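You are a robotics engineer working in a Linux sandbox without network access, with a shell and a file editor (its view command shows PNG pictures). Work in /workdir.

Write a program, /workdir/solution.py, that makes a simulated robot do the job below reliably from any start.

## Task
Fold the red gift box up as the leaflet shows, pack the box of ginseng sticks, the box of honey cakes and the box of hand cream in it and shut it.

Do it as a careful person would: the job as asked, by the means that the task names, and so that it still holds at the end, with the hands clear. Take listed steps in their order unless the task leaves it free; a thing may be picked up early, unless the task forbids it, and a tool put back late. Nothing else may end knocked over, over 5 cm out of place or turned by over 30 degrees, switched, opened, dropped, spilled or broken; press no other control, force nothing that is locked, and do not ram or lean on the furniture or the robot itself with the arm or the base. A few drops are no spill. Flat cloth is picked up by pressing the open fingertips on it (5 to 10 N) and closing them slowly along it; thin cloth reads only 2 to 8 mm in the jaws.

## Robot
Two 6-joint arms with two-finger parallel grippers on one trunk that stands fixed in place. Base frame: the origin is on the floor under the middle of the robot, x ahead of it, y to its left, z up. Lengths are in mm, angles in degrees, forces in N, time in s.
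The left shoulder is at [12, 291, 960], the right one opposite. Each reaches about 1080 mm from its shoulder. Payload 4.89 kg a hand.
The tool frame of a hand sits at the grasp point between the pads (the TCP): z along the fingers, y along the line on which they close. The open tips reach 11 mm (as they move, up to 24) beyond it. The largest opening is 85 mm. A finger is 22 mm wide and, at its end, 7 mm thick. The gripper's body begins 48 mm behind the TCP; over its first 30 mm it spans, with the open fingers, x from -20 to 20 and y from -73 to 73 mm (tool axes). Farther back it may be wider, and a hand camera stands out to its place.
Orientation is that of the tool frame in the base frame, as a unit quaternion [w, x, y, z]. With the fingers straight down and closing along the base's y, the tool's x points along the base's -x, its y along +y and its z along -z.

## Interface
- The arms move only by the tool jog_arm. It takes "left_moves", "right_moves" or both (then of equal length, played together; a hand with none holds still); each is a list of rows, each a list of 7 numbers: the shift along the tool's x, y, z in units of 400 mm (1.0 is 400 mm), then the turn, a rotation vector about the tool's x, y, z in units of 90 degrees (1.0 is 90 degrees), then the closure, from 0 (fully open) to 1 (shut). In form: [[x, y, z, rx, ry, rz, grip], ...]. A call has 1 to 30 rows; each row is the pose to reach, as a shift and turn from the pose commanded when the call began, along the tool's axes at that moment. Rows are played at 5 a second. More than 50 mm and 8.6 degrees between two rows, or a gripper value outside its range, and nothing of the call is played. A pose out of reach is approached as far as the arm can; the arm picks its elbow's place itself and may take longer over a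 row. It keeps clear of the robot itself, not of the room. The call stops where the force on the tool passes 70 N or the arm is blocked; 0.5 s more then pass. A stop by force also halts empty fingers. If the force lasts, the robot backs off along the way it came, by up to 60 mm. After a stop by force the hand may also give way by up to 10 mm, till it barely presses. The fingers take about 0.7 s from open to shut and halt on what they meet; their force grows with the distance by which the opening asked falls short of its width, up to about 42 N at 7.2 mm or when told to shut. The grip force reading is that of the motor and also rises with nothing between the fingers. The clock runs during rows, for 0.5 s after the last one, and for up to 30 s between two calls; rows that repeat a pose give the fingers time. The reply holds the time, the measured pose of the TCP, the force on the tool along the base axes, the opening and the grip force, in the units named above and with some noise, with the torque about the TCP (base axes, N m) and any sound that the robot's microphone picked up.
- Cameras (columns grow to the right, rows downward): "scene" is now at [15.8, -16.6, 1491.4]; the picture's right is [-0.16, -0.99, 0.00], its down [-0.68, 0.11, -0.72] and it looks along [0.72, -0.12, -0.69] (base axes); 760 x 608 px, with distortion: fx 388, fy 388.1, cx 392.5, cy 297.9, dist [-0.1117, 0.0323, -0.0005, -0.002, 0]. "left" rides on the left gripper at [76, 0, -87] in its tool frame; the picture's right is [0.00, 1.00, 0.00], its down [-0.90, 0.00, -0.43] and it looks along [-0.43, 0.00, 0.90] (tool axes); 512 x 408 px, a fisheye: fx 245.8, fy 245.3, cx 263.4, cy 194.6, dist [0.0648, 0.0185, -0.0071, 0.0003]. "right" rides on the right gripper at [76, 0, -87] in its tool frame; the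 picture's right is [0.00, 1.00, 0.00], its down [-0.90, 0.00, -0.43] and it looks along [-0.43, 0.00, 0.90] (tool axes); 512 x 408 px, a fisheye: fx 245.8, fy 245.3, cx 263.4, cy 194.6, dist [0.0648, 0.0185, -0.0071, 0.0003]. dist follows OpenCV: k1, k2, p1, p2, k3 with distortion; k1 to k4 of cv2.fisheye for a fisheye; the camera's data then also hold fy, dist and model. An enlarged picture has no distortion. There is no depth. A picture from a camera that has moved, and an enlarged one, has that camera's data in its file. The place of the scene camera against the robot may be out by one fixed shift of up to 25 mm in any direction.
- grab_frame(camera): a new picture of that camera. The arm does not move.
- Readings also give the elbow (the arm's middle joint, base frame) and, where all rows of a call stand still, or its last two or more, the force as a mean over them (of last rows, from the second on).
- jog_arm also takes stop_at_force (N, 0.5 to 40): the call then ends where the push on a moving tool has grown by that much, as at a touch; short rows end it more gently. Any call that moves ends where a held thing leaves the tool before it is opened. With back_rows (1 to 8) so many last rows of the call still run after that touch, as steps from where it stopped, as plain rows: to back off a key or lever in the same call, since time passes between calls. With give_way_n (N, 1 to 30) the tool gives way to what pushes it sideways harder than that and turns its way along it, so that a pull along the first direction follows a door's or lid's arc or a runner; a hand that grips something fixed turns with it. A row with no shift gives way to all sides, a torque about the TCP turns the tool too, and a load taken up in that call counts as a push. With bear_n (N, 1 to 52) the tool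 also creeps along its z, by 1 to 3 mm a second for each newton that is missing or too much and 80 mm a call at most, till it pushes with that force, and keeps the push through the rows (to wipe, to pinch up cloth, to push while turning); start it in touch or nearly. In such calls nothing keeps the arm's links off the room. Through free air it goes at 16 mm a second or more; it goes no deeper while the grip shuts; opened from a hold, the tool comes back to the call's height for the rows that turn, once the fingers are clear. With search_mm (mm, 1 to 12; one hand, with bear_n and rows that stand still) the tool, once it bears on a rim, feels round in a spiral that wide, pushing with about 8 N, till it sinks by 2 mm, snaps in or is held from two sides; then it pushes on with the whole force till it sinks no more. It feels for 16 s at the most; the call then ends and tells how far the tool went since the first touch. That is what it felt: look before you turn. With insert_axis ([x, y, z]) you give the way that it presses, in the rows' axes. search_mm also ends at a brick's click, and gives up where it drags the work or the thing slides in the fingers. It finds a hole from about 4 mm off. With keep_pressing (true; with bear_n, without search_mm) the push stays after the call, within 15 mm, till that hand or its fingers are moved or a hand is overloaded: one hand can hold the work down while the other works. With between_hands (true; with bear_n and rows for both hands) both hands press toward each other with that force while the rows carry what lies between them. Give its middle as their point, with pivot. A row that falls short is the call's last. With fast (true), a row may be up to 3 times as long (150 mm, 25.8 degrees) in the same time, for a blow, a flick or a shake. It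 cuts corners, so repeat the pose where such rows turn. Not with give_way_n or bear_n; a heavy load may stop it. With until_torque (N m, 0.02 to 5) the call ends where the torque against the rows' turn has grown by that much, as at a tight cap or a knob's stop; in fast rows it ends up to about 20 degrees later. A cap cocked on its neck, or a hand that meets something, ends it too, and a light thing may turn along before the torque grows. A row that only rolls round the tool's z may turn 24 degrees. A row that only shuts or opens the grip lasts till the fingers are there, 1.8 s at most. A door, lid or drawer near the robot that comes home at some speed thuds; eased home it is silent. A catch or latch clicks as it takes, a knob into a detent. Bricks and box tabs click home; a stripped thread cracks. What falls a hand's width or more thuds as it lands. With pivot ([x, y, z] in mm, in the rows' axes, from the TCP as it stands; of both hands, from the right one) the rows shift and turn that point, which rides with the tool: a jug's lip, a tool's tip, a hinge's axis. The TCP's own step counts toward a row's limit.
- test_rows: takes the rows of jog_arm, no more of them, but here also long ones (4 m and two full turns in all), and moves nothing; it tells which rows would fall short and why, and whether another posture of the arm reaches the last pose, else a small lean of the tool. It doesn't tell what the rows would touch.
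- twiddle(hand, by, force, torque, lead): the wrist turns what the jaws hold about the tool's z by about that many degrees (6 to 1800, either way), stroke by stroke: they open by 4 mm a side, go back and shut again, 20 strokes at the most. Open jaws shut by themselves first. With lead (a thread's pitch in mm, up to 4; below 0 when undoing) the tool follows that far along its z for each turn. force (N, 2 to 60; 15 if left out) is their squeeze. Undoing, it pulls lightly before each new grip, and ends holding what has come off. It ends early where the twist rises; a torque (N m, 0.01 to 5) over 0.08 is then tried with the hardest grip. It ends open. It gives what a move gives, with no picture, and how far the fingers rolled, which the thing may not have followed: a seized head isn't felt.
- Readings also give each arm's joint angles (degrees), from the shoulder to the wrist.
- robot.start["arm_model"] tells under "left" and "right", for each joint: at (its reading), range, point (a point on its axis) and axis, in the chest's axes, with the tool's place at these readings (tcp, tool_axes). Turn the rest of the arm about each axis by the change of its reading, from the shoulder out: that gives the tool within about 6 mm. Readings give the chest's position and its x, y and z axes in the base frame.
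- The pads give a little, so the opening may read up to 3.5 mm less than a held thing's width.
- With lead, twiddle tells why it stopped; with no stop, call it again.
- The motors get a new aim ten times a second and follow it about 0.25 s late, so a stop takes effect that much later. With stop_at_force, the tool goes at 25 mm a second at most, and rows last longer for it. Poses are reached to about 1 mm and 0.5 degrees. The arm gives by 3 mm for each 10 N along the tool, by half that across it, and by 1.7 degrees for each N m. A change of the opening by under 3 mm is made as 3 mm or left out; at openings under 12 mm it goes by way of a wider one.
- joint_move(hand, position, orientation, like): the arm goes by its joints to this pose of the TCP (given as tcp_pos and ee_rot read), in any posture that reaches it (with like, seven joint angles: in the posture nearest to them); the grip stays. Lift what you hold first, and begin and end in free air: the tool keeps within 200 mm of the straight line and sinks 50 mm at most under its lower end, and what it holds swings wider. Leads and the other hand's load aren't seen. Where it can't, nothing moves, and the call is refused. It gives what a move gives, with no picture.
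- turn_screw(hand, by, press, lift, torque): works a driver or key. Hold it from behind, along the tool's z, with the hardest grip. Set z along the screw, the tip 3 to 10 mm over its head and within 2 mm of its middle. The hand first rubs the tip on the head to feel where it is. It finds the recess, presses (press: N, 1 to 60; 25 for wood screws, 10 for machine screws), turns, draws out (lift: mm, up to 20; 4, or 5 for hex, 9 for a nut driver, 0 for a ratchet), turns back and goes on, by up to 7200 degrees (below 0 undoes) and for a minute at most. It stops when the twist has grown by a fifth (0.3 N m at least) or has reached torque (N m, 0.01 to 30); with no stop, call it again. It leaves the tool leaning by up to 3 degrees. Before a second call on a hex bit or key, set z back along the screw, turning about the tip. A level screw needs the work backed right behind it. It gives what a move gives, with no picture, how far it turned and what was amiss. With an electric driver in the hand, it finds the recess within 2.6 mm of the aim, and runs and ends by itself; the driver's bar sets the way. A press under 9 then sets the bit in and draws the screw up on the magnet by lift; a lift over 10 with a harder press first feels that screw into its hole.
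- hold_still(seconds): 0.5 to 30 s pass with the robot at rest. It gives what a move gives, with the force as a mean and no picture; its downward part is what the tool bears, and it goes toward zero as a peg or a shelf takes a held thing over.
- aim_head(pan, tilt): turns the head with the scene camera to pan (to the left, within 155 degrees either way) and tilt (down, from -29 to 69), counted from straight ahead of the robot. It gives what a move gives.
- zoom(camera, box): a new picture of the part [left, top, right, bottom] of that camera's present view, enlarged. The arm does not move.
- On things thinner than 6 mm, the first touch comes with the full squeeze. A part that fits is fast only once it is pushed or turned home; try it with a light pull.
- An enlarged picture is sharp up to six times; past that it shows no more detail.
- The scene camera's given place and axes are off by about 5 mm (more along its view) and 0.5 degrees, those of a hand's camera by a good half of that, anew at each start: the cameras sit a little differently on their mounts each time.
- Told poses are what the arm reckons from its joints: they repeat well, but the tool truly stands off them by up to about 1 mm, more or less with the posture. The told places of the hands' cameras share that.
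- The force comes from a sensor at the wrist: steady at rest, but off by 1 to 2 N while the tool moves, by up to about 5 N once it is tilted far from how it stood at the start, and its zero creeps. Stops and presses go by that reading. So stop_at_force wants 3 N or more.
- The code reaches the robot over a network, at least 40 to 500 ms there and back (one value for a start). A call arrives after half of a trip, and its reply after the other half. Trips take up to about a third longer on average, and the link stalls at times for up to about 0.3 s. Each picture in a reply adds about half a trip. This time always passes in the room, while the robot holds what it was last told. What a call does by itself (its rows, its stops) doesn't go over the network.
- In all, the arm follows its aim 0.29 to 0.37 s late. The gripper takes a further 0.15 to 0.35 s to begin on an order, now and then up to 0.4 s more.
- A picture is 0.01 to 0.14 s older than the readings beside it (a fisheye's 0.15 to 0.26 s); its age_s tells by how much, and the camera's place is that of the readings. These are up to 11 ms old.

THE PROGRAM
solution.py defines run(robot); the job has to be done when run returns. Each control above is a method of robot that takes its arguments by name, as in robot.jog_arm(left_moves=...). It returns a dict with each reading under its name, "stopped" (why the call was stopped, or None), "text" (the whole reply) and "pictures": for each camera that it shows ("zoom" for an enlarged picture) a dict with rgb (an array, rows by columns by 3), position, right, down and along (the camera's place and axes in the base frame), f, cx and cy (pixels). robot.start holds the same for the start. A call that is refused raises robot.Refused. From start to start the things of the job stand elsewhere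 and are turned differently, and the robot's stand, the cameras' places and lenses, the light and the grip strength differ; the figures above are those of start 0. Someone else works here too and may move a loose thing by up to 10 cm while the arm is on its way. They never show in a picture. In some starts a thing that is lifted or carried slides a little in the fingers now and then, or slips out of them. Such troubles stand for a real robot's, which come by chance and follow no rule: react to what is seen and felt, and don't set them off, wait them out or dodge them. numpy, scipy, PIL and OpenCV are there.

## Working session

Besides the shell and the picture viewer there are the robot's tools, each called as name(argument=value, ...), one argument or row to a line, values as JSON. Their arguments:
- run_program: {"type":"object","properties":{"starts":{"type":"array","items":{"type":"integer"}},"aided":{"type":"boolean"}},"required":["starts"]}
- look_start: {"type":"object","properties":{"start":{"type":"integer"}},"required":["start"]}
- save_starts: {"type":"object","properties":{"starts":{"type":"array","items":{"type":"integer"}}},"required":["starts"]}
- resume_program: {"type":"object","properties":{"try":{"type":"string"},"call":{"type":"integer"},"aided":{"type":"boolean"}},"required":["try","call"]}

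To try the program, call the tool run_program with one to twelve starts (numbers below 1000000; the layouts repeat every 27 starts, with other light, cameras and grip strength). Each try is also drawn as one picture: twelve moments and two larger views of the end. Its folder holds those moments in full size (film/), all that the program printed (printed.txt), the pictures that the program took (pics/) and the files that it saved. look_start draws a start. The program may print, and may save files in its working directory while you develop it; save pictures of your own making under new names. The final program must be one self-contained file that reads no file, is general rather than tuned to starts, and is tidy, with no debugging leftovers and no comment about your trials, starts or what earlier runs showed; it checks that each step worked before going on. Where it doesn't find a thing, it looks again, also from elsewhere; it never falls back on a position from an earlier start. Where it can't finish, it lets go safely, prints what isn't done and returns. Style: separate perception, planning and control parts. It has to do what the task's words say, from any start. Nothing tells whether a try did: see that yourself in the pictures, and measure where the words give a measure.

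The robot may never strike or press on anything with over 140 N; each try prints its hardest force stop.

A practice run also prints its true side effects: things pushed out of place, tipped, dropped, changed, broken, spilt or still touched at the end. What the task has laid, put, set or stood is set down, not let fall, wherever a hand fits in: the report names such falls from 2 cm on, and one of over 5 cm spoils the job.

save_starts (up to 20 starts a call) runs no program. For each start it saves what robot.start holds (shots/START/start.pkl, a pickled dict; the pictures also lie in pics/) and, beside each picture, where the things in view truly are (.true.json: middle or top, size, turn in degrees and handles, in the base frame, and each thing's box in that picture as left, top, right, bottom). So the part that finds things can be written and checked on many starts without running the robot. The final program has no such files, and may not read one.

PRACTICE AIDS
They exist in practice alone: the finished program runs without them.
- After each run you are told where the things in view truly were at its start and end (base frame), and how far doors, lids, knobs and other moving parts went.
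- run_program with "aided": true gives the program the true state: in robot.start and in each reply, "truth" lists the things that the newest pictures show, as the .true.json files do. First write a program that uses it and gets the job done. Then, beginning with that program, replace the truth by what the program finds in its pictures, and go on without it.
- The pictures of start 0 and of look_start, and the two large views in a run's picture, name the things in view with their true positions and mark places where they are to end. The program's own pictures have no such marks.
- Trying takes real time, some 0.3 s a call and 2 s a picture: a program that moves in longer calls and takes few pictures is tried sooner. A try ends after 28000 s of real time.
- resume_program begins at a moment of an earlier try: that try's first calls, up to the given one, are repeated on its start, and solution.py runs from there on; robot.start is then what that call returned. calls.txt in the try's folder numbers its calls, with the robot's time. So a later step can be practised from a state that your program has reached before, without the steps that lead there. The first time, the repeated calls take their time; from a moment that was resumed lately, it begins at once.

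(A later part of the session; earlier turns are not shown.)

```bash
cd /workdir && cat dev/lib0.py
```

```text
import numpy as np, pickle
from scipy.spatial.transform import Rotation as Rot
np.set_printoptions(precision=1,suppress=True,linewidth=200)
def quat(q): return Rot.from_quat([q[1],q[2],q[3],q[0]]).as_matrix()
def rot(ax,deg):
    if isinstance(ax,str): ax=np.eye(3)['xyz'.index(ax)]
    ax=np.array(ax,float); return Rot.from_rotvec(ax/np.linalg.norm(ax)*deg,degrees=True).as_matrix()
def V(*a): return np.array(a,float)
def tipext(gap):
    dy=37-(85.4-gap)/2
    return 11+np.sqrt(57.5**2-dy**2)-44
def tool(heading,lean=0,toward=0):
    """fingers down, camera on the side `heading` (deg); the body leans by lean deg to the side `toward`."""
    R=rot('z',heading)@np.diag([1.,-1,-1])
    return rot([-np.sin(np.radians(toward)),np.cos(np.radians(toward)),0],lean)@R
NOM={'back wall':(0,96.5),'front wall':(0,-96.5),'left back ear':(-121.4,95),'left front ear':(-121.4,-95),'right back ear':(121.4,95),'right front ear':(121.4,-95),
 'left inner wall':(-217.1,0),'right inner wall':(217.1,0),'left lid wing':(-115,191.1),'right lid wing':(115,191.1),'left outer wall':(-136.2,0),'right outer wall':(136.2,0),
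 'left wall top':(-176.9,0),'right wall top':(176.9,0),'lid':(0,191.5),'tuck flap':(0,282.6)}
SHORT={'back wall':'B','front wall':'F','left back ear':'lbe','left front ear':'lfe','right back ear':'rbe','right front ear':'rfe','left inner wall':'li','right inner wall':'ri','left lid wing':'lw','right lid wing':'rw','left outer wall':'lo','right outer wall':'ro','left wall top':'lt','right wall top':'rt','lid':'L','tuck flap':'T'}
import builtins
def print(*a):
    with open('log.txt','a') as f: builtins.print(*a,file=f)
class Bot:
    def __init__(s,robot):
        s.r=robot; s.s=robot.start; s.cmd={}; s.g={}; s.T={}; s.n=0; s.dirty={'left','right'}
        s.O=V(0,0,0); s.B=np.eye(3)
        s.take(robot.start)
        for h in ('left','right'):
            s.sync(h); s.g[h]=float(np.clip(1-s.s[h+'_finger_gap']/85,0,1))
            if s.g[h]>.97: s.g[h]=1.
    def take(s,r):
        if 'left_tcp_pos' in r: s.s=r
        s.T={t['name'].replace('red gift box ',''):t for t in r.get('truth',[])}
        return r
    def sync(s,h): s.cmd[h]=(np.array(s.s[h+'_tcp_pos']),quat(s.s[h+'_ee_rot']))
    def frame(s,flat=True):
        b=s.T['red gift box']; c=V(*b['centre']); y=b['yaw']
        if flat:
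            N=[n for n in s.T if n in NOM and s.T[n]['centre'][2]<731]
            A=np.array([NOM[n] for n in N]+[(0,0)]); Q=np.array([s.T[n]['centre'][:2] for n in N]+[c[:2]])
            a=A-A.mean(0); q=Q-Q.mean(0); y=np.degrees(np.arctan2((a[:,0]*q[:,1]-a[:,1]*q[:,0]).sum(),(a*q).sum()))
            c[:2]=Q.mean(0)-rot('z',y)[:2,:2]@A.mean(0)
        s.O=V(c[0],c[1],725); s.B=rot('z',y); s.yaw=y
    def ext(s,h): return tipext(85*(1-s.g[h]))
    def tip(s,h,cmd=False):
        p,R=s.cmd[h] if cmd else (np.array(s.s[h+'_tcp_pos']),quat(s.s[h+'_ee_rot']))
        return s.B.T@(p+R[:,2]*s.ext(h)-s.O)
    def ori(s,h): return s.B.T@s.cmd[h][1]
    def force(s,h): return s.B.T@np.array(s.s[h+'_contact_force'])
    def ang(s):
        b=s.T.get('red gift box')
        o=' '.join(f"{SHORT[n]}={t['now']:.0f}" for n,t in sorted(s.T.items()) if n in SHORT and abs(t['now'])>0.5)
        if b: o+=f" box{s.B.T@(V(*b['centre'])-s.O)} y{b['yaw']-s.yaw:.0f} t{b['tilt']}"
        return o
    def log(s,h,tag=''):
        print(f"#{s.n} {tag} {h[0]} tip{s.tip(h)} F{s.force(h)} gap{s.s[h+'_finger_gap']} | {s.ang()}", (s.s['stopped'] or '')[:200], *[l for l in s.s['text'].split('\n') if 'reach' in l or 'ound' in l or 'hear' in l or 'click' in l or 'micro' in l])
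    def dense(s,h,way,step,turn=8):
        p,R=s.cmd[h]; g=s.g[h]; out=[]
        for w in way:
            R1=s.B@w[1] if w[1] is not None else R
            g1=w[2] if len(w)>2 else g
            p1=s.O+s.B@V(*w[0])-R1[:,2]*tipext(85*(1-g1))
            rv=Rot.from_matrix(R.T@R1).as_rotvec()
            n=int(max(np.linalg.norm(p1-p)/step,np.degrees(np.linalg.norm(rv))/turn))+1
            for k in range(1,n+1): out.append((p+(p1-p)*k/n,R@Rot.from_rotvec(rv*k/n).as_matrix(),g+(g1-g)*k/n))
            p,R,g=p1,R1,g1
        return out
    def play(s,P,**kw):
        n=max(len(v) for v in P.values())
        P={h:v+[v[-1]]*(n-len(v)) for h,v in P.items()}
        for i in range(0,n,30):
            a={}
            for h,v in P.items():
                p0,R0=s.cmd[h]
                a[h+'_moves']=[[float(x) for x in list(R0.T@(p-p0)/400)+list(Rot.from_matrix(R0.T@R).as_rotvec(degrees=True)/90)+[g]] for p,R,g in v[i:i+30]]
            r=s.take(s.r.jog_arm(**a,**kw)); s.n+=1
            for h,v in P.items():
                p,R,g=v[i:i+30][-1]; s.cmd[h]=(p,R); s.g[h]=g
                if r['stopped'] or 'bear_n' in kw or 'give_way_n' in kw or 'out of reach' in r['text']: s.sync(h); s.dirty.add(h)
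                elif h in s.dirty and np.linalg.norm(r[h+'_contact_force'])<4: s.sync(h); s.dirty.discard(h)
            if r['stopped']: break
            if 'out of reach' in r['text']:
                for h in P: s.log(h,'SHORT')
                raise RuntimeError('short')
        return r
    def go(s,h,*way,step=40,tag=None,**kw):
        r=s.play({h:s.dense(h,way,step)},**kw)
        if tag is not None or r['stopped'] or 'out of reach' in r['text']: s.log(h,tag or '')
        return r
    def both(s,L,R,step=40,tag=None,**kw):
        r=s.play({'left':s.dense('left',L,step),'right':s.dense('right',R,step)},**kw)
        if tag is not None or r['stopped'] or 'out of reach' in r['text']: s.log('left',tag or ''); s.log('right',tag or '')
        return r
    def still(s,t=.5):
        s.n+=1; return s.take(s.r.hold_still(seconds=t))
    def shot(s,at=(0,0,30),size=170):
        if not hasattr(s,'cam'):
            s.cam=s.r.start['pictures'].get('scene') or s.r.grab_frame(camera='scene')['pictures']['scene']
        c=s.cam; d=s.O+s.B@V(*at)-c['position']; z=d@c['along']
        u=c['cx']+c['f']*(d@c['right'])/z; v=c['cy']+c['f']*(d@c['down'])/z
        s.n+=1; return s.take(s.r.zoom(camera='scene',box=[int(u-size*.625),int(v-size/2),int(u+size*.625),int(v+size/2)]))
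    def grab(s,c):
        s.n+=1; return s.take(s.r.grab_frame(camera=c))

def G(gap): return 1-gap/85
def padpose(pt,R,gap,out):
    """the tip edge of the pad that lies towards `out` is at pt"""
    s=np.sign(R[:,1]@out); return (V(*pt)-R[:,1]*s*gap/2,R,G(gap))
def hold(b,h,xy,R,gap,force=28,top=3,via=120):
    low=abs(R[2,0])*11+abs(R[2,1])*(gap/2+7)
    b.go(h,((*xy,via),R,G(gap)),((*xy,top+low+6),R))
    b.go(h,((*xy,top+low-.5-force/3.6),R),step=3,tag='hold')
def letgo(b,h,z=120):
    t=b.tip(h,True); b.go(h,((t[0],t[1],t[2]+14),None),step=5); b.go(h,((t[0],t[1],z),None))
PARK={'left':((-330,-40,200),tool(-90)),'right':((330,-40,200),tool(-90))}
def park(b,*H):
    if len(H)==2: b.both([PARK['left']],[PARK['right']])
    else: b.go(H[0],PARK[H[0]])
def slide(b):
    b.frame(); y0=b.yaw; c0=b.O[:2].copy(); b.O=V(0,0,725); b.B=np.eye(3); b.yaw=0
    def P(s,c,y,z,k=1): return ((*(c+rot('z',y)[:2,:2]@V(156+k,-71.5-k)*s),z),tool(y-90),1)
    b.both([P(-1,c0,y0,120,12),P(-1,c0,y0,9,12)],[P(1,c0,y0,120,12),P(1,c0,y0,9,12)])
    b.both([P(-1,c0,y0,.3,12),P(-1,c0,y0,.3)],[P(1,c0,y0,.3,12),P(1,c0,y0,.3)],step=4,tag='down')
    c1=V(560,0); c2=V(585,60); n=int(max(np.linalg.norm(c1-c0)/15,1))+1; m=int(abs(y0+90)/5)+1
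    path=[(c0+(c1-c0)*k/n,y0) for k in range(1,n+1)]+[(c1,y0+(-90-y0)*k/m) for k in range(1,m+1)]+[(c1+(c2-c1)*k/6,-90) for k in range(1,7)]
    b.both([P(-1,c,y,.3) for c,y in path],[P(1,c,y,.3) for c,y in path],tag='slid')
    b.both([P(-1,c2,-90,1,6),P(-1,c2,-90,60,6)],[P(1,c2,-90,1,6),P(1,c2,-90,60,6)])
    b.O=V(*c2,725); b.B=rot('z',-90); b.yaw=-90; park(b,'left','right')
    b.grab('scene'); b.frame(); print('frame',b.O,b.yaw)
def aim(shaft,close,cam):
    """orientation from the shaft direction (tip to wrist), the closing line and the rough side of the camera"""
    z=-V(*shaft)/np.linalg.norm(shaft); y=V(*close)-z*(z@V(*close)); y/=np.linalg.norm(y); x=np.cross(y,z)
    if x@V(*cam)<0: x,y=-x,-y
    return np.stack([x,y,z],1)
sind=lambda a:np.sin(np.radians(a)); cosd=lambda a:np.cos(np.radians(a))
def fpt(a,r,n=0,x=0): return V(x,-59,1.5)+V(0,-cosd(a),sind(a))*r+V(0,sind(a),cosd(a))*n
def bpt(a,r,n=0,x=0): return V(x,59,1.5)+V(0,cosd(a),sind(a))*r+V(0,-sind(a),cosd(a))*n
def fliftpose(a,c): return padpose(fpt(a,75.5-c,-1.2,26),tool(0,7,-90),36,V(0,-1,0))
def wingpose(a,x=None,n=-1.5):
    r=np.interp(a,[90,125],[138,100]); gap=np.interp(a,[110,145],[50,35])
    lam=np.interp(a,[2.5,6,10,15,40,90,160],[55,65,73,77,74,65,63]); m=V(0,-sind(a),cosd(a))
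    if x is None: x=np.interp(a,[2.5,6,10,15],[128,122,110,97])
    R=aim((sind(lam),0,cosd(lam)),m,(cosd(lam)*sind(a),-cosd(a),-sind(lam)*sind(a)))
    return padpose(bpt(a,r,n,x),R,gap,-m)
def up(w,*d): return (w[0]+(V(0,0,d[0]) if len(d)==1 else V(*d)),*w[1:])
def hold(b,h,xy,R,gap,force=28,top=3,via=120):
    low=abs(R[2,0])*11+abs(R[2,1])*(gap/2+7)
    b.go(h,((*xy,via),R,G(gap))); f0=b.force(h); b.go(h,((*xy,top+low+6),R))
    t=V(*xy,top+low-force/3.6); b.go(h,(t,R),step=3)
    for _ in range(3):
        e=b.force(h)-f0-V(0,0,force)
        if np.linalg.norm(e)<.12*force+1: break
        t=t+e*V(.3,.3,.33); b.go(h,(t,R),step=3)
    b.log(h,'hold')
def compress(b,h,pose,P,out,Z=-1.2):
    w=pose(0,-8); b.go(h,up(w,100),up(w,6)); f0=b.force(h)
    b.go(h,up(w,Z),step=3); c=P/2.5
    for _ in range(5):
        b.go(h,up(pose(0,c),Z),step=3,tag=f'push{c:.1f}'); f=(b.force(h)-f0)@out
        if f>P-1: break
        c+=min(4,(P-f)/1.6)
    return c
def precrease(b):
    hold(b,'left',(15,20),tool(-90,22,110),85,30)
    b.frame()
    c=compress(b,'right',fliftpose,14,V(0,-1,0))
    for a in (21,42): b.go('right',*[fliftpose(k,c) for k in range(a-18,a+1,3)],tag=f'a{a}')
    b.go('right',*[fliftpose(k,c) for k in range(39,20,-3)],fliftpose(18,0),fliftpose(18,-10),up(fliftpose(18,-10),60),tag='free')
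def backwall(b,top=153):
    w=wingpose(2.5,185); b.go('right',((200,-60,150),None),up(w,100))
    letgo(b,'left',80); hold(b,'left',(-20,-112),tool(-90),60,12,via=80)
    b.go('right',w,wingpose(2.5,132),step=15,tag='under')
    letgo(b,'left',60); hold(b,'left',(5,0),tool(-90,20,-135),85,25,via=60); b.grab('scene')
    for a0,a1 in((5,20),(24,44),(48,88)): b.go('right',*[wingpose(k) for k in range(a0,a1+1,3 if a0==5 else 4)],tag=f'a{a1}')
    b.shot((0,30,90),200)
    b.go('right',*[wingpose(k) for k in range(85,39,-5)],tag='a40')
    letgo(b,'left'); hold(b,'left',(-195,0),tool(180,15,180),85,25)
    for a0,a1 in((45,90),(95,120),(top-25,top)): b.go('right',*[wingpose(k) for k in range(a0,a1+1,5)],tag=f'a{a1}')
    b.shot((0,30,90),200)
    for a0,a1 in((top-8,110),(105,90),(85,70)): b.go('right',*[wingpose(k) for k in range(a0,a1-1,-5)],tag=f'a{a1}')
    w=wingpose(70); b.go('right',up(w,50,0,30),up(w,130,0,60),tag='off')
    letgo(b,'left')
    b.shot((0,30,90),200)
SIDE={1:'right',-1:'left'}
def touch(pt,n,R):
    """shut fingers, their end touching the plane through pt from the side n"""
    return (V(*pt)+n*(7*abs(n@R[:,1])+11*abs(n@R[:,0])),R,1)
def shaft(lean,az): return V(sind(lean)*cosd(az),sind(lean)*sind(az),cosd(lean))
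def fpushpose(a,r=62):
    m=V(0,sind(a),cosd(a)); sh=shaft(np.interp(a,[35,90,150],[54,42,26]),np.interp(a,[35,90,150],[-52,-50,-25]))
    R=aim(sh,V(0,sind(min(a,75)),cosd(min(a,75))),(1,0,0))
    return padpose(fpt(a,r,-1.5-11*abs(R[:,0]@m)*(a>30),62),R,30,-V(0,1,1))
FHOLD=((-50,29),tool(-90),70)
def frontwall(b,top=150):
    hold(b,'left',*FHOLD,28,via=140); b.grab('scene'); b.frame(False)
    w=fpushpose(8); w0=up(w,18,-24,0); b.go('right',up(w0,60,0,120),up(w0,20),w0,w,step=30,tag='under')
    for a0,a1 in((12,52),(56,96),(top-48,top)): b.go('right',*[fpushpose(k) for k in range(a0,a1+1,4)],tag=f'f{a1}')
    b.shot((0,0,50),200)
    b.go('right',*[fpushpose(k) for k in range(top-5,64,-5)]); w=fpushpose(65)
    b.go('right',up(w,10,-25,60),up(w,150,0,90),tag='off')
def earpose(s,t,e,A=80,rho=42,r=20):
    wp=bpt if t>0 else fpt; P=lambda rho,n:wp(A,r,rho*sind(e)+n*cosd(e),s*(95+rho*cosd(e)-n*sind(e)))
    az=np.interp(e,[0,90],[15,0]); R=aim((s*sind(50)*cosd(az),t*sind(50)*sind(az),cosd(50)),(0,0,1),(0,-1,0))
    return touch(P(rho,-1.5),P(rho,-2.5)-P(rho,-1.5),R)
def sidehold(s): return ((-45*s,0),tool(180 if s>0 else 0,15,180 if s>0 else 0),60)
def ears(b,s,top=130):
    h=SIDE[s]
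    for t in (-1,1):
        w=earpose(s,t,-15); b.go(h,up(w,s*70,0,70),up(w,s*30,0,20),w)
        for e0,e1 in((-10,60),(66,top)): b.go(h,*[earpose(s,t,e) for e in np.linspace(e0,e1,12)],tag=f'ear{e1}')
        b.go(h,*[earpose(s,t,e) for e in np.linspace(top-8,62,9)]); w=earpose(s,t,62); b.go(h,up(w,s*40,0,20),up(w,s*90,0,70),tag='off')
def sideR(s,lam): return tool(-90,lam,0 if s>0 else 180)
def sliftpose(s,a,c): return padpose((s*(177+(77-c)*cosd(a)+1.2*sind(a)),0,1.5+(77-c)*sind(a)-1.2*cosd(a)),sideR(s,7+a),36,V(s,0,0))
def sramp(s,th):
    r=np.interp(th,[12,30],[136,130]); return padpose((s*(98.3+r*cosd(th)),0,1.5+r*sind(th)),sideR(s,np.interp(th,[45,100],[45,25])),36,V(s,0,0))
def sinner(s,u,z,lam,gap): return padpose((s*u,0,z),sideR(s,lam),gap,V(-s,0,0))
def sraise(s,th):
    lam=np.interp(th,[45,100],[45,35]); return sinner(s,98.3+128*cosd(th)+7*cosd(lam),1.5+128*sind(th)-7*sind(lam),lam,70)
def sfold(s,psi,d=54):
    t=(90-psi)/2; lam=np.interp(psi,[-90,-60,-20,0,30,60],[0,6,17,20,25,33]); n=V(sind(psi),cosd(psi))
    p=V(98.3-6.8*sind(t),76.5+6.8*cosd(t))+d*V(-cosd(psi),sind(psi))+n*(1.5+7*max(0,sind(psi-lam)))
    return sinner(s,*p,lam,min(70,(100.3-p[0])/cosd(lam)))
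def sidewall(b,s):
    h=SIDE[s]; c=compress(b,h,lambda a,c:sliftpose(s,a,c),8,V(s,0,0))
    b.go(h,*[sliftpose(s,a,c) for a in range(2,21,2)],tag='lift')
    b.go(h,sramp(s,12),step=4,tag='ramp')
    for a0,a1 in((15,45),(50,100)): b.go(h,*[sramp(s,a) for a in range(a0,a1+1,5)],tag=f'up{a1}')
    b.shot((s*60,0,60),200)
    b.go(h,*[sramp(s,a) for a in range(92,43,-8)]); w=sramp(s,44); w=up(w,s*45,0,45); b.go(h,w,tag='free')
    w2=sraise(s,42); b.go(h,up(w2,s*50,0,20),w2,tag='behind')
    b.go(h,*[sraise(s,a) for a in range(47,98,5)],tag='up')
    b.go(h,*[sfold(s,a) for a in range(60,-1,-6)],tag='flat'); b.shot((s*60,0,60),200)
    for a0,a1 in((-3,-30),(-33,-60),(-63,-90)): b.go(h,*[sfold(s,a) for a in range(a0,a1-1,-3)],tag=f'down{a1}')
    b.shot((s*60,0,60),200)
def bpress(a,r=60):
    sh=shaft(np.interp(a,[65,100,140,170],[65,48,25,12]),np.interp(a,[65,140],[65,70])); n=V(0,sind(a),-cosd(a))
    return touch(bpt(a,r,-1.5,40),n,aim(sh,(0,1,-.3),(1,0,0)))
def fpushpose(a,r=62):
    m=V(0,sind(a),cosd(a)); sh=shaft(np.interp(a,[35,90,150,170],[54,42,30,26]),np.interp(a,[35,90,150],[-52,-50,-50]))
    R=aim(sh,V(0,sind(min(a,75)),cosd(min(a,75))),(1,0,0))
    return padpose(fpt(a,r,-1.5-11*abs(R[:,0]@m)*(a>30)-7*max(0,-cosd(a)),62),R,30,-V(0,1,1))
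def earpose(s,t,e,A=88,rho=42,r=14):
    wp=bpt if t>0 else fpt; P=lambda rho,n:wp(A,r,rho*sind(e)+n*cosd(e),s*(95+rho*cosd(e)-n*sind(e)))
    az=np.interp(e,[0,90,165],[25,0,-22]); R=aim((s*sind(52)*cosd(az),t*sind(52)*sind(az),cosd(52)),(0,0,1),(0,-1,0))
    return touch(P(rho,-1.5),P(rho,-2.5)-P(rho,-1.5),R)
def sidehold(s): return ((-76*s,-4),tool(-90,7,-90),60)
def sideR(s,lam): return rot('x',6)@tool(-90,lam,0 if s>0 else 180)
WALLHOLD=((-195,0),tool(180,15,180),85)
def fpushpose(a,r=62):
    m=V(0,sind(a),cosd(a)); sh=shaft(np.interp(a,[35,90,150,170],[54,42,30,28]),np.interp(a,[35,90,150],[-52,-50,-52]))
    R=aim(sh,V(0,sind(min(a,75)),cosd(min(a,75))),(1,0,0))
    return padpose(fpt(a,r,-1.5-11*abs(R[:,0]@m)*(a>30),62),R,30,-V(0,1,1))
def earpose(s,t,e,A=88,rho=36,r=14):
    wp=bpt if t>0 else fpt; P=lambda rho,n:wp(A,r,rho*sind(e)+n*cosd(e),s*(95+rho*cosd(e)-n*sind(e)))
    az=np.interp(e,[0,90,130,165],[25,4,-8,-21]); R=aim((s*sind(52)*cosd(az),t*sind(52)*sind(az),cosd(52)),(0,0,1),(0,-1,0))
    return touch(P(rho,-1.5),P(rho,-2.5)-P(rho,-1.5),R)
def sidehold(s): return ((-92*s,-2),rot('x',6)@tool(-90,1.5,0 if s>0 else 180),54)
def bpress(a):
    I=lambda *v:np.interp(a,[40,90,105,120,136,172],v)
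    n=V(0,sind(a),-cosd(a)); rr=V(0,cosd(a),sind(a)); g=I(0,4,14,28,46,72); eta=I(38,28,30,33,36,20)
    sh=cosd(g)*(V(cosd(eta),0,0)+sind(eta)*rr)+sind(g)*n
    R=aim(sh,sind(eta)*V(1,0,0)-cosd(eta)*rr if a<=105 else np.cross(sh,n*I(1,1,1,.7,.3,0)+V(0,1,0)*I(0,0,0,.3,.7,1)),(0,-1,.3))
    return touch(bpt(a,I(125,125,118,98,62,62),-1.5,I(122,118,84,70,62,50)),n,R)
def backwall(b,top=174):
    w=wingpose(2.5,185); b.go('right',((200,-60,150),None),up(w,100))
    letgo(b,'left',80); hold(b,'left',(-20,-112),tool(-90),60,12,via=80)
    b.go('right',w,wingpose(2.5,132),step=15,tag='under')
    letgo(b,'left',60); hold(b,'left',(5,0),tool(-90,20,-135),85,25,via=60); b.grab('scene')
    for a0,a1 in((5,20),(24,44),(48,88)): b.go('right',*[wingpose(k) for k in range(a0,a1+1,3 if a0==5 else 4)],tag=f'a{a1}')
    b.go('right',*[wingpose(k) for k in range(82,33,-6)],tag='a34'); b.go('right',up(wingpose(34),90,0,20),tag='off')
    letgo(b,'left'); hold(b,'left',*WALLHOLD,28); b.grab('scene'); b.frame(False)
    w=bpress(30); b.go('right',up(w,70,0,25),w,tag='behind')
    for a0,a1 in((35,100),(103,136),(139,160),(162,top)): b.go('right',*[bpress(k) for k in np.linspace(a0,a1,12)],tag=f'a{a1}')
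    b.shot((0,0,50),200)
    for a0,a1 in((top-4,136),(132,100),(96,76)): b.go('right',*[bpress(k) for k in np.linspace(a0,a1,9)],tag=f'a{a1}')
    b.go('right',up(bpress(76),90,0,30),tag='off')
def frontwall(b,top=174):
    b.grab('scene'); b.frame(False)
    w=fpushpose(8); w0=up(w,18,-24,0); b.go('right',((230,-20,160),tool(-60,30,-20)),up(w0,60,0,120),up(w0,20),w0,w,step=30,tag='under')
    for a0,a1 in((12,52),(56,96),(100,150),(152,top)): b.go('right',*[fpushpose(k) for k in np.linspace(a0,a1,12)],tag=f'f{a1}')
    b.shot((0,0,50),200)
    b.go('right',*[fpushpose(k) for k in range(top-5,72,-5)]); w=fpushpose(72)
    b.go('right',up(w,10,-25,60),up(w,150,0,90),tag='off')
def ears(b,s,top=172):
    h=SIDE[s]
    for t in (-1,1):
        w=earpose(s,t,-35); b.go(h,up(w,s*70,0,70),up(w,s*30,0,20),w)
        for e0,e1 in((-30,60),(66,130),(134,top)): b.go(h,*[earpose(s,t,e) for e in np.linspace(e0,e1,12)],tag=f'ear{e1}')
        b.go(h,*[earpose(s,t,e) for e in np.linspace(top-8,72,12)]); w=earpose(s,t,72); b.go(h,up(w,s*40,0,20),up(w,s*90,0,70),tag='off')
def sliftpose(s,a,c): return padpose((s*(177+(77-c)*cosd(a)+1.2*sind(a)),0,1.5+(77-c)*sind(a)-1.2*cosd(a)),sideR(s,7+a*.9) if a>20 else rot('x',.3*a)@tool(-90,7+a*.9,0 if s>0 else 180),36,V(s,0,0))
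def sramp(s,th):
    r=np.interp(th,[20,45],[121,126]); return padpose((s*(98.3+r*cosd(th)),0,1.5+r*sind(th)),sideR(s,np.interp(th,[45,100],[45,25])),36,V(s,0,0))
def sidewall(b,s):
    h=SIDE[s]; c=compress(b,h,lambda a,c:sliftpose(s,a,c),8,V(s,0,0))
    b.go(h,*[sliftpose(s,a,c) for a in range(3,46,3)],tag='lift')
    b.go(h,sramp(s,20),step=5,tag='ramp')
    for a0,a1 in((25,45),(50,100)): b.go(h,*[sramp(s,a) for a in range(a0,a1+1,5)],tag=f'up{a1}')
    b.go(h,*[sramp(s,a) for a in range(92,35,-8)]); w=sramp(s,36); w=up(w,s*45,0,45); b.go(h,w,tag='free')
    w2=sraise(s,38); b.go(h,up(w2,s*50,0,20),w2,tag='behind')
    b.go(h,*[sraise(s,a) for a in range(42,98,5)],tag='up')
    b.go(h,*[sfold(s,a) for a in range(60,-1,-6)],tag='flat'); b.shot((s*60,0,60),200)
    for a0,a1 in((-3,-30),(-33,-51),(-54,-72),(-75,-90)): b.go(h,*[sfold(s,a) for a in range(a0,a1-1,-3)],tag=f'down{a1}')
    b.shot((s*60,0,60),200)
def shold(b,s):
    hold(b,SIDE[-s],*sidehold(s),30,via=130); b.grab('scene'); b.frame(False)
FHOLD=((-50,35),tool(-90,11,-90),70)
def fpushpose(a,r=62,gap=30):
    m=V(0,sind(a),cosd(a)); sh=shaft(np.interp(a,[35,90,150,170],[54,42,30,28]),np.interp(a,[35,90,150],[-52,-50,-52]))
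    R=aim(sh,V(0,sind(min(a,75)),cosd(min(a,75))),(1,0,0))
    return padpose(fpt(a,r,-1.5-11*abs(R[:,0]@m)*(a>30),62),R,gap,-V(0,1,1))
FHOLD=((-50,29),tool(-90),70)
def sweep(b,h,pose,*A,n=12,tag=''):
    for a0,a1 in zip(A,A[1:]): b.go(h,*[pose(k) for k in np.linspace(a0,a1,n+1)[1:]],tag=f'{tag}{a1}')
def wait(b,h,t): b.still(t); b.log(h,'wait')
def backfirst(b):
    w=wingpose(2.5,185); b.go('right',((200,-60,150),None),up(w,100))
    letgo(b,'left',80); hold(b,'left',(-20,-112),tool(-90),60,12,via=80)
    b.go('right',w,wingpose(2.5,132),step=15,tag='under')
    letgo(b,'left',60); hold(b,'left',*FHOLD,28,via=60); b.grab('scene')
    sweep(b,'right',wingpose,2.5,20,72,tag='a'); wait(b,'right',5)
    sweep(b,'right',wingpose,72,30,n=7,tag='a'); b.go('right',up(wingpose(30),90,0,20),tag='off')
def frontwall(b,top=155):
    b.grab('scene'); b.frame(False)
    w=fpushpose(8); w0=up(w,18,-24,0); b.go('right',((230,-20,160),tool(-60,30,-20)),up(w0,60,0,120),up(w0,20),w0,w,step=30,tag='under')
    sweep(b,'right',fpushpose,8,96,top,n=18,tag='f'); wait(b,'right',8)
    P=lambda k:fpushpose(k,gap=np.interp(k,[90,120],[55,30]))
    sweep(b,'right',P,top,78,tag='f'); w=P(78)
    b.go('right',up(w,25,-32,55),up(w,150,0,90),tag='off')
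def backwall(b,top=157):
    letgo(b,'left',130); hold(b,'left',*WALLHOLD,28,via=130); b.grab('scene'); b.frame(False)
    w=bpress(25); b.go('right',((260,100,120),tool(-60,45,10),1),up(w,70,0,25),w,tag='behind')
    sweep(b,'right',bpress,25,100,136,top,tag='a'); wait(b,'right',8); b.shot((0,0,50),200)
    sweep(b,'right',bpress,top,136,100,78,n=9,tag='a')
    b.go('right',up(bpress(78),90,0,30),tag='off')
def earpose(s,t,e,A=88,rho=36,r=14):
    wp=bpt if t>0 else fpt; P=lambda rho,n:wp(A,r,rho*sind(e)+n*cosd(e),s*(95+rho*cosd(e)-n*sind(e)))
    az=np.interp(e,[0,90,130,165],[8,4,-8,-21]); R=aim((s*sind(52)*cosd(az),t*sind(52)*sind(az),cosd(52)),(0,0,1),(0,-1,0))
    return touch(P(rho,-1.5),P(rho,-2.5)-P(rho,-1.5),R)
def ears(b,s,top=154):
    h=SIDE[s]
    for t in (-1,1):
        P=lambda e:earpose(s,t,e); w=up(P(-10),0,t*35,0); b.go(h,up(w,s*70,0,70),up(w,s*30,0,20),w)
        sweep(b,h,P,-20,90,top,n=15,tag='ear'); wait(b,h,6)
        sweep(b,h,P,top,76,tag='ear'); w=P(76); b.go(h,up(w,s*40,0,20),up(w,s*90,0,70),tag='off')
def backfirst(b):
    w=wingpose(2.5,185); b.go('right',((200,-60,150),None),up(w,100))
    letgo(b,'left',80); hold(b,'left',(-20,-112),tool(-90),60,12,via=80)
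    b.go('right',w,wingpose(2.5,132),step=15,tag='under')
    letgo(b,'left',60); hold(b,'left',(5,0),tool(-90,24,-120),85,25,via=60); b.grab('scene')
    sweep(b,'right',wingpose,2.5,20,102,n=16,tag='a'); wait(b,'right',5)
    sweep(b,'right',wingpose,102,42,n=10,tag='a'); b.go('right',up(wingpose(42),90,0,20),tag='off')
    letgo(b,'left',40); hold(b,'left',*FHOLD,28,via=40)
def backwall(b,top=157):
    letgo(b,'left',130); hold(b,'left',*WALLHOLD,28,via=130); b.grab('scene'); b.frame(False)
    w=bpress(36); b.go('right',((280,100,130),tool(-60,45,10),1),up(w,70,0,25),w,tag='behind')
    sweep(b,'right',bpress,36,100,136,top,tag='a'); wait(b,'right',8); b.shot((0,0,50),200)
    sweep(b,'right',bpress,top,136,100,78,n=9,tag='a')
    b.go('right',up(bpress(78),90,0,30),tag='off')
def erectpose(s,t,a):
    wp=bpt if t>0 else fpt; R=aim((s*sind(62)*cosd(8),t*sind(62)*sind(8),cosd(62)),(0,0,1),(0,-1,0))
    return touch(wp(a,48,-1.5,s*80),wp(a,48,-1)-wp(a,48,0),R)
def erect(b,s):
    h=SIDE[s]
    for t in (1,-1):
        w=erectpose(s,t,68); b.go(h,up(w,s*90,0,30),w); sweep(b,h,lambda a:erectpose(s,t,a),68,95,n=8,tag='erect'); sweep(b,h,lambda a:erectpose(s,t,a),95,75,n=5,tag='erect')
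        b.go(h,up(erectpose(s,t,75),s*90,0,30))
def seat(b,s):
    h=SIDE[s]; R=sideR(s,0)
    b.go(h,((s*95,0,24),R,G(4)),((s*95,0,24),R),((s*95,0,24),R),tag='squeeze')
    for z in (21,18,15,12): b.go(h,((s*95,0,z),R),step=1.5,tag=f'z{z}')
    b.go(h,((s*95,0,14),R,G(30)),((s*95,0,14),R),((s*95,0,14),R),tag='open')
```

```bash
cd /workdir && cat dev/e5.py dev/e7.py dev/e6.py dev/cam.py dev/kin.py dev/chk.py tmp/c1.py tmp/c5.py mk.sh last.sh sheet.py; ls runs; tail -12 runs/032_start0/calls.txt | cut -c1-200
```

```text
def run(robot):
    b=Bot(robot)
    b.frame(); y0=b.yaw; c0=b.O[:2].copy(); b.O=V(0,0,725); b.B=np.eye(3); b.yaw=0
    def P(s,c,y,z,k=1): return ((*(c+rot('z',y)[:2,:2]@V(156+k,-71.5-k)*s),z),tool(y-90),1)
    b.both([P(-1,c0,y0,120,12),P(-1,c0,y0,9,12)],[P(1,c0,y0,120,12),P(1,c0,y0,9,12)])
    Z=-.8
    b.both([P(-1,c0,y0,Z,12),P(-1,c0,y0,Z)],[P(1,c0,y0,Z,12),P(1,c0,y0,Z)],step=4,tag='down')
    way=[(c0,y0),(V(570,5),y0),(V(570,5),-65),(V(585,60),-90)]; path=[]
    for (ca,ya),(cb,yb) in zip(way,way[1:]):
        n=int(max(np.linalg.norm(cb-ca)/6,abs(yb-ya)/1.8))+1
        path+=[(ca+(cb-ca)*k/n,ya+(yb-ya)*k/n) for k in range(1,n+1)]
    for i in range(0,len(path),10):
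        p=path[i:i+10]; print(p[-1])
        b.both([P(-1,c,y,Z) for c,y in p],[P(1,c,y,Z) for c,y in p],tag='slid')
    c2=path[-1][0]
    b.both([P(-1,c2,-90,1,6),P(-1,c2,-90,60,6)],[P(1,c2,-90,1,6),P(1,c2,-90,60,6)])
    b.O=V(*c2,725); b.B=rot('z',-90); b.yaw=-90; park(b,'left','right')
    b.grab('scene'); b.frame(); print('frame',b.O,b.yaw,b.n)
    if abs(b.yaw+90)<5: backwall(b)
def run(robot):
    b=Bot(robot); b.grab('scene'); b.frame(False)
    letgo(b,'right',130); b.go('right',((230,-20,140),None)); shold(b,1); sidewall(b,1); print('calls',b.n)
    h='right'; s=1; R=sideR(s,0)
    b.go(h,((s*95,0,24),R,1),((s*95,0,24),R),((s*95,0,24),R),tag='squeeze')
    b.go(h,((s*95,0,24),R,G(40)),((s*95,0,24),R),((s*95,0,24),R),tag='open')
    b.go(h,((95,-10,120),R),((95,-10,120),R,1),((95,0,84),R),tag='above')
    for z in (77,75,73,71,69,67): b.go(h,((95,0,z),R),step=1.5,tag=f'z{z}')
    b.go(h,((95,-10,130),R),((220,-20,150),None)); letgo(b,'left',130); b.go('left',((-220,-20,150),None)); b.shot((0,0,50),160); b.log('left')
def run(robot):
    b=Bot(robot); b.grab('scene'); b.frame(); backwall(b); frontwall(b)
    letgo(b,'left',130); hold(b,'left',*sidehold(1),25,via=130); b.grab('scene'); b.frame(False); ears(b,1)
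    letgo(b,'left',130); b.go('left',((-200,-30,150),None)); hold(b,'right',*sidehold(-1),25,via=130); b.grab('scene'); b.frame(False); ears(b,-1)
    b.shot((0,0,50),200); print(b.n)
import numpy as np, cv2, json
from PIL import Image
def load(path):
    c=json.load(open(path[:-4]+'.json')); c={k:(np.array(v) if isinstance(v,list) else v) for k,v in c.items()}
    c['rgb']=np.array(Image.open(path).convert('RGB')); return c
def project(c,P):
    d=np.asarray(P,float)-c['position']; z=d@c['along']; x=d@c['right']; y=d@c['down']
    m=c.get('model'); k=c.get('dist')
    if m=='fisheye':
        r=np.hypot(x,y); t=np.arctan2(r,z); s=t*(1+k[0]*t**2+k[1]*t**4+k[2]*t**6+k[3]*t**8)/np.maximum(r,1e-9); x,y=x*s,y*s
    else:
        x,y=x/z,y/z
        if k is not None and len(k):
            r2=x*x+y*y; s=1+k[0]*r2+k[1]*r2**2+k[4]*r2**3
            x,y=x*s+2*k[2]*x*y+k[3]*(r2+2*x*x),y*s+k[2]*(r2+2*y*y)+2*k[3]*x*y
    return np.stack([c['cx']+c['f']*x,c['cy']+c.get('fy',c['f'])*y],-1)
def rectify(c,O,ex,ey,xs,ys):
    X,Y=np.meshgrid(xs,ys); uv=project(c,np.array(O)+X[...,None]*np.array(ex)+Y[...,None]*np.array(ey)).astype(np.float32)
    return cv2.remap(c['rgb'],uv[...,0],uv[...,1],cv2.INTER_CUBIC)
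import numpy as np, pickle
from scipy.spatial.transform import Rotation as Rot
class Kin:
    def __init__(s,m,chest=(0,0,960)):
        i=[0,1,3,4,5,6]
        s.at=np.array(m['at'])[i]; s.rng=np.array(m['range'])[i]; s.pt=np.array(m['point'])[i]+chest; s.ax=np.array(m['axis'])[i]
        s.ax/=np.linalg.norm(s.ax,axis=1)[:,None]; s.tcp=np.array(m['tcp'])+chest; s.R=np.array(m['tool_axes']).T
    def fk(s,q):
        R=np.eye(3); t=np.zeros(3); P=[]; A=[]
        Rs=Rot.from_rotvec(s.ax*np.radians(q-s.at)[:,None]).as_matrix()
        for k in range(6):
            P.append(R@s.pt[k]+t); A.append(R@s.ax[k])
            t=R@(s.pt[k]-Rs[k]@s.pt[k])+t; R=R@Rs[k]
        return R@s.tcp+t,R@s.R,np.array(P),np.array(A)
    def ik(s,p,R,q,it=30):
        q=q.copy()
        for _ in range(it):
            p0,R0,P,A=s.fk(q); e=np.r_[p-p0,300*Rot.from_matrix(R@R0.T).as_rotvec()]
            if np.linalg.norm(e)<.3: break
            J=np.vstack([np.cross(A,p0-P).T,300*A.T]); d=np.degrees(J.T@np.linalg.solve(J@J.T+25*np.eye(6),e))
            q=np.clip(q+d*min(1,15/abs(d).max()),s.rng[:,0],s.rng[:,1])
        return q,np.linalg.norm(e)
import numpy as np, cv2
from scipy.spatial.transform import Rotation as Rot
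def _seg(a,b,xs,r=6,n=7):
    P=[];a=np.array(a,float);b=np.array(b,float)
    for t in np.linspace(0,1,n):
        for x in xs:
            for k in range(4): P.append((x,*(a+(b-a)*t+r*np.array([np.cos(k*np.pi/2),np.sin(k*np.pi/2)]))))
    return P
def gripper(gap):
    dy=37-(85.4-gap)/2; dz=np.sqrt(57.5**2-dy**2); fi=np.array([13.2+dy,60.9+dz]); fo=fi+(18,-6.5); tip=fi[1]+44.5
    th=np.radians(45.8*(1-gap/85)); cj=np.array([30.6+31.5*np.cos(th)+6.1*np.sin(th),54.9+31.5*np.sin(th)-6.1*np.cos(th)])
    G={}
    G['pad']=[(x,gap/2+y,tip-z) for x in(-11,0,11) for y in(0,7) for z in np.linspace(0,37,9)]
    G['fol']=[(x,gap/2+y,tip-z) for x in(-7,7) for y,z in((10,7),(13,11),(14,20),(18,30),(24,40))]+_seg(fi,fo,(-13.5,13.5),5,3)
    G['link']=_seg(fo,cj,(-13.5,13.5))+_seg((13.2,60.9),fi,(-19.5,19.5),5)+_seg((30.6,54.9),cj,(-13,13))
    G={k:np.vstack([np.array(v),np.array(v)*(1,-1,1)]) for k,v in G.items()}
    A=np.linspace(0,2*np.pi,24,endpoint=False)
    G['body']=np.array([(r*np.cos(a),r*np.sin(a),z) for z,r in((55,37),(40,38),(20,38),(0,38),(-20,40),(-45,40),(-70,44),(-100,44),(-130,44),(-155,44)) for a in A]+[(x,y,z) for x in(-22,0,22) for y in(-22,0,22) for z in(75,)]+[(x,y,65) for x in(-30,30) for y in(-25,0,25)])
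    G['cam']=np.array([(76+x,y,138.4-87+z) for x in(-20,0,20) for y in(-15,0,15) for z in(-30,-12,6)]+[(x,0,20) for x in(45,55)])
    return {k:v-(0,0,138.4) for k,v in G.items()}
def _T(ax,p,deg):
    R=Rot.from_rotvec(np.array(ax,float)*deg,degrees=True).as_matrix(); M=np.eye(4); M[:3,:3]=R; M[:3,3]=np.array(p)-R@p; return M
def panels(A):
    g=lambda k:A.get(k,0); P={}
    rect=lambda x0,x1,y0,y1:[(x0,y0),(x1,y0),(x1,y1),(x0,y1)]
    F=_T((-1,0,0),(0,-59,1.5),g('F')); B=_T((1,0,0),(0,59,1.5),g('B')); L=B@_T((1,0,0),(0,134,1.5),g('L'))
    P['base']=(np.eye(4),rect(-98,98,-59,59)); P['F']=(F,rect(-96,96,-134.5,-59)); P['B']=(B,rect(-96,96,59,134)); P['L']=(L,rect(-87,87,134,249))
    P['T']=(L@_T((1,0,0),(0,248.4,1.5),g('T')),[(-81,249),(81,249),(81,303),(76,312),(66,317),(-66,317),(-76,312),(-81,303)])
    for n,s in(('l',-1),('r',1)):
        ear=[(95,62),(146,62.5),(149,66),(149,117),(125,130.5),(95,132)]; ax=(0,-s,0); m=lambda Q,t=1:[(s*x,t*y) for x,y in Q]
        P[n+'be']=(B@_T(ax,(s*95,0,1.5),g(n+'be')),m(ear)); P[n+'fe']=(F@_T(ax,(s*95,0,1.5),g(n+'fe')),m(ear,-1))
        P[n+'w']=(L@_T(ax,(s*87,0,1.5),g(n+'w')),m([(87,138),(98,139),(120,149),(140,168),(152,187),(152,219),(87,243)]))
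        O=_T(ax,(s*98.3,0,1.5),g(n+'o')); S=O@_T(ax,(s*173.3,0,1.5),g(n+'t')); I=S@_T(ax,(s*180.1,0,1.5),g(n+'i'))
        P[n+'o']=(O,m(rect(98.3,174,-60.5,60.5))); P[n+'t']=(S,m(rect(173.3,180.1,-57,57))); P[n+'i']=(I,m([(180.1,-57),(255,-53),(255,53),(180.1,57)]))
    return P
def pdist(pts,M,poly):
    q=(pts-M[:3,3])@M[:3,:3]; a=np.array(poly,float); e=np.roll(a,-1,0)-a
    d=q[:,None,:2]-a; t=np.clip((d*e).sum(2)/(e*e).sum(1),0,1); de=np.linalg.norm(d-t[...,None]*e,axis=2).min(1)
    cr=e[:,0]*d[...,1]-e[:,1]*d[...,0]; inside=(cr>=0).all(1)|(cr<=0).all(1); de[inside]=0
    return np.hypot(de,np.maximum(abs(q[:,2]-1.5)-1.5,0))
def clear(p,R,gap,A,skip=()):
    """TCP pose in box frame -> sorted list of (distance, part, panel)"""
    out=[]; P=panels(A)
    for k,v in gripper(gap).items():
        w=v@R.T+p; out.append((round(float(w[:,2].min()),1),k,'table'))
        for n,(M,poly) in P.items():
            if (k,n) in skip or n in skip: continue
            out.append((round(float(pdist(w,M,poly).min()),1),k,n))
    return sorted(o for o in out if o[1:] not in skip)
def pair(p,R,g,p2,R2,g2):
    from scipy.spatial import cKDTree
    a=np.vstack(list(gripper(g).values()))@R.T+p; b=np.vstack(list(gripper(g2).values()))@R2.T+p2
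    return round(float(cKDTree(a).query(b)[0].min()),1)
import sys; sys.path.insert(0,'dev')
from lib0 import *
from builtins import print
from chk import *; from kin import *
from scipy.spatial import cKDTree
st=pickle.load(open('shots/0/start.pkl','rb')); K={h:Kin(st['arm_model'][h]) for h in('left','right')}
B=rot('z',-90); O=V(585,60,725); Q={h:K[h].at for h in K}
def tcp(w): g=85*(1-w[2]); return V(*w[0])-w[1][:,2]*tipext(g),w[1],g
def foot(p,a,q,b):
    t=np.linalg.lstsq(np.stack([a,-b],1),q-p,rcond=None)[0]; return p+a*t[0]
def arm(h,q):
    """spheres (x,y,z,r) in the box frame"""
    p,R,P,A=K[h].fk(q); W2=foot(P[4],A[4],P[5],A[5]); W1=foot(P[3],A[3],P[4],A[4]); S=foot(P[0],A[0],P[1],A[1])
    n=A[3]*np.sign(A[3]@(W1-S)); Fe=W1-n*127; E=P[2]+n*((Fe-P[2])@n); u=(W2-W1)/100
    seg=[(p-R[:,2]*150,W2-R[:,2]*20,42),(W1-u*20,W2,42),(Fe-n*20,W1,42),(E,Fe,42),(E,E-n*0+n*130,60)]
    return np.array([(*(B.T@(a+(b-a)*t-O)),r) for a,b,r in seg for t in np.linspace(0,1,12)])
def track(h,p,R):
    q=Q[h]; p0,R0,_,_=K[h].fk(q); rv=Rot.from_matrix(R0.T@R).as_rotvec(); n=int(max(np.linalg.norm(p-p0)/60,np.linalg.norm(rv)/.2))+1
    for k in range(1,n+1): q,e=K[h].ik(p0+(p-p0)*k/n,R0@Rot.from_rotvec(rv*k/n).as_matrix(),q,40)
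    return q,e
def show(h,w,A,skip=(),other=None,tag='',n=3):
    p,R,g=tcp(w); q,e=track(h,O+B@p,B@R); Q[h]=q if e<1 else K[h].at; S=arm(h,q); o=''
    if other is not None:
        h2='left' if h=='right' else 'right'; p2,R2,g2=tcp(other); q2,e2=K[h2].ik(O+B@p2,B@R2,Q[h2],80); S2=arm(h2,q2)
        full=lambda S,p,R,g:np.vstack([S,np.c_[np.vstack(list(gripper(g).values()))[::2]@R.T+p,np.zeros(len(np.vstack(list(gripper(g).values()))[::2]))]])
        a=full(S,p,R,g); b=full(S2,p2,R2,g2); d=np.linalg.norm(a[:,None,:3]-b[:,:3],axis=2)-a[:,None,3]-b[:,3]
        o=f'pair {pair(p,R,g,p2,R2,g2):.0f} arms {d.min():.0f}'
    m=min((pdist(S[:,:3],M,poly)-S[:,3]).min() for M,poly in panels(A).values())
    print(tag,' '.join(f'{k}-{pn}:{d:.0f}' for d,k,pn in clear(p,R,g,A,skip)[:n]),q.round().astype(int),f'IKERR{e:.0f}' if e>1 else '',f'low{(S[:,2]-S[:,3]).min():.0f} armcard{m:.0f}',o)
import sys; sys.path.insert(0,'tmp')
from c1 import *
def HP(xy,R,gap): return ((*xy,3+abs(R[2,0])*11+abs(R[2,1])*(gap/2+7)),R,G(gap))
H=HP(*WALLHOLD)
show('right',wingpose(34),{'B':45})
for a in(30,45,60,76,90,98,105,112,120,128,136,150,160,172): show('right',bpress(a),{'B':max(a,45),'F':16,'rbe':-max(0,a-135)*1.3},[],H,f'B{a}',5)
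#!/bin/bash
cd /workdir; cat "$@" > solution.py
#!/bin/bash
ls -d /workdir/runs/*/ | sort | tail -${1:-1} | head -1
#!/usr/bin/env python3
import sys,glob,os
from PIL import Image,ImageDraw
# sheet.py [run-prefix|-] cols width [numbers...]
runs=sorted(glob.glob('/workdir/runs/*/'))
r=runs[-1] if len(sys.argv)<2 or sys.argv[1]=='-' else [x for x in runs if os.path.basename(x[:-1]).startswith(sys.argv[1])][-1]
cols=int(sys.argv[2]) if len(sys.argv)>2 else 2; w=int(sys.argv[3]) if len(sys.argv)>3 else 600
fs=[f for f in sorted(glob.glob(r+'pics/*.png')) if not os.path.basename(f).startswith('000')]
if len(sys.argv)>4:
    a=sys.argv[4:]
    if a[0][0]=='-': fs=fs[int(a[0]):]
    elif a[0] in('zoom','left','right','scene'): fs=[f for f in fs if a[0] in os.path.basename(f)]; fs=fs[int(a[1]):(int(a[2]) if len(a)>2 else None)] if len(a)>1 else fs
    else: fs=[f for f in fs if int(os.path.basename(f).split('_')[0]) in map(int,a)]
h=int(w*.8); M=Image.new('RGB',(cols*w,((len(fs)-1)//cols+1)*h))
for i,f in enumerate(fs):
    im=Image.open(f).convert('RGB').resize((w,h),Image.LANCZOS); ImageDraw.Draw(im).text((4,2),os.path.basename(f)[:-4],fill=(0,255,0),font_size=16); M.paste(im,(i%cols*w,i//cols*h))
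M.save('/workdir/tmp/s.jpg',quality=88); print(r,len(fs))
003_start0
004_start0
005_start0
006_start0
007_start0
008_start0
009_start0
010_start0
011_start0
012_start0
013_start0
014_start0
015_start0
016_start0
017_start0
018_start0
019_start0
020_start0
021_start0
022_start0
023_start0
024_start0
025_start0
026_start0
027_start0
028_start0
029_start0
030_start0
031_start0
032_start0
185 436.7 s jog_arm
186 438.6 s jog_arm
187 439.9 s jog_arm
188 441.3 s jog_arm
189 442.6 s jog_arm
190 443.9 s jog_arm
191 445.2 s jog_arm
192 447.4 s jog_arm
193 448.9 s jog_arm
194 450.4 s jog_arm
195 452.1 s jog_arm
196 452.4 s zoom
```

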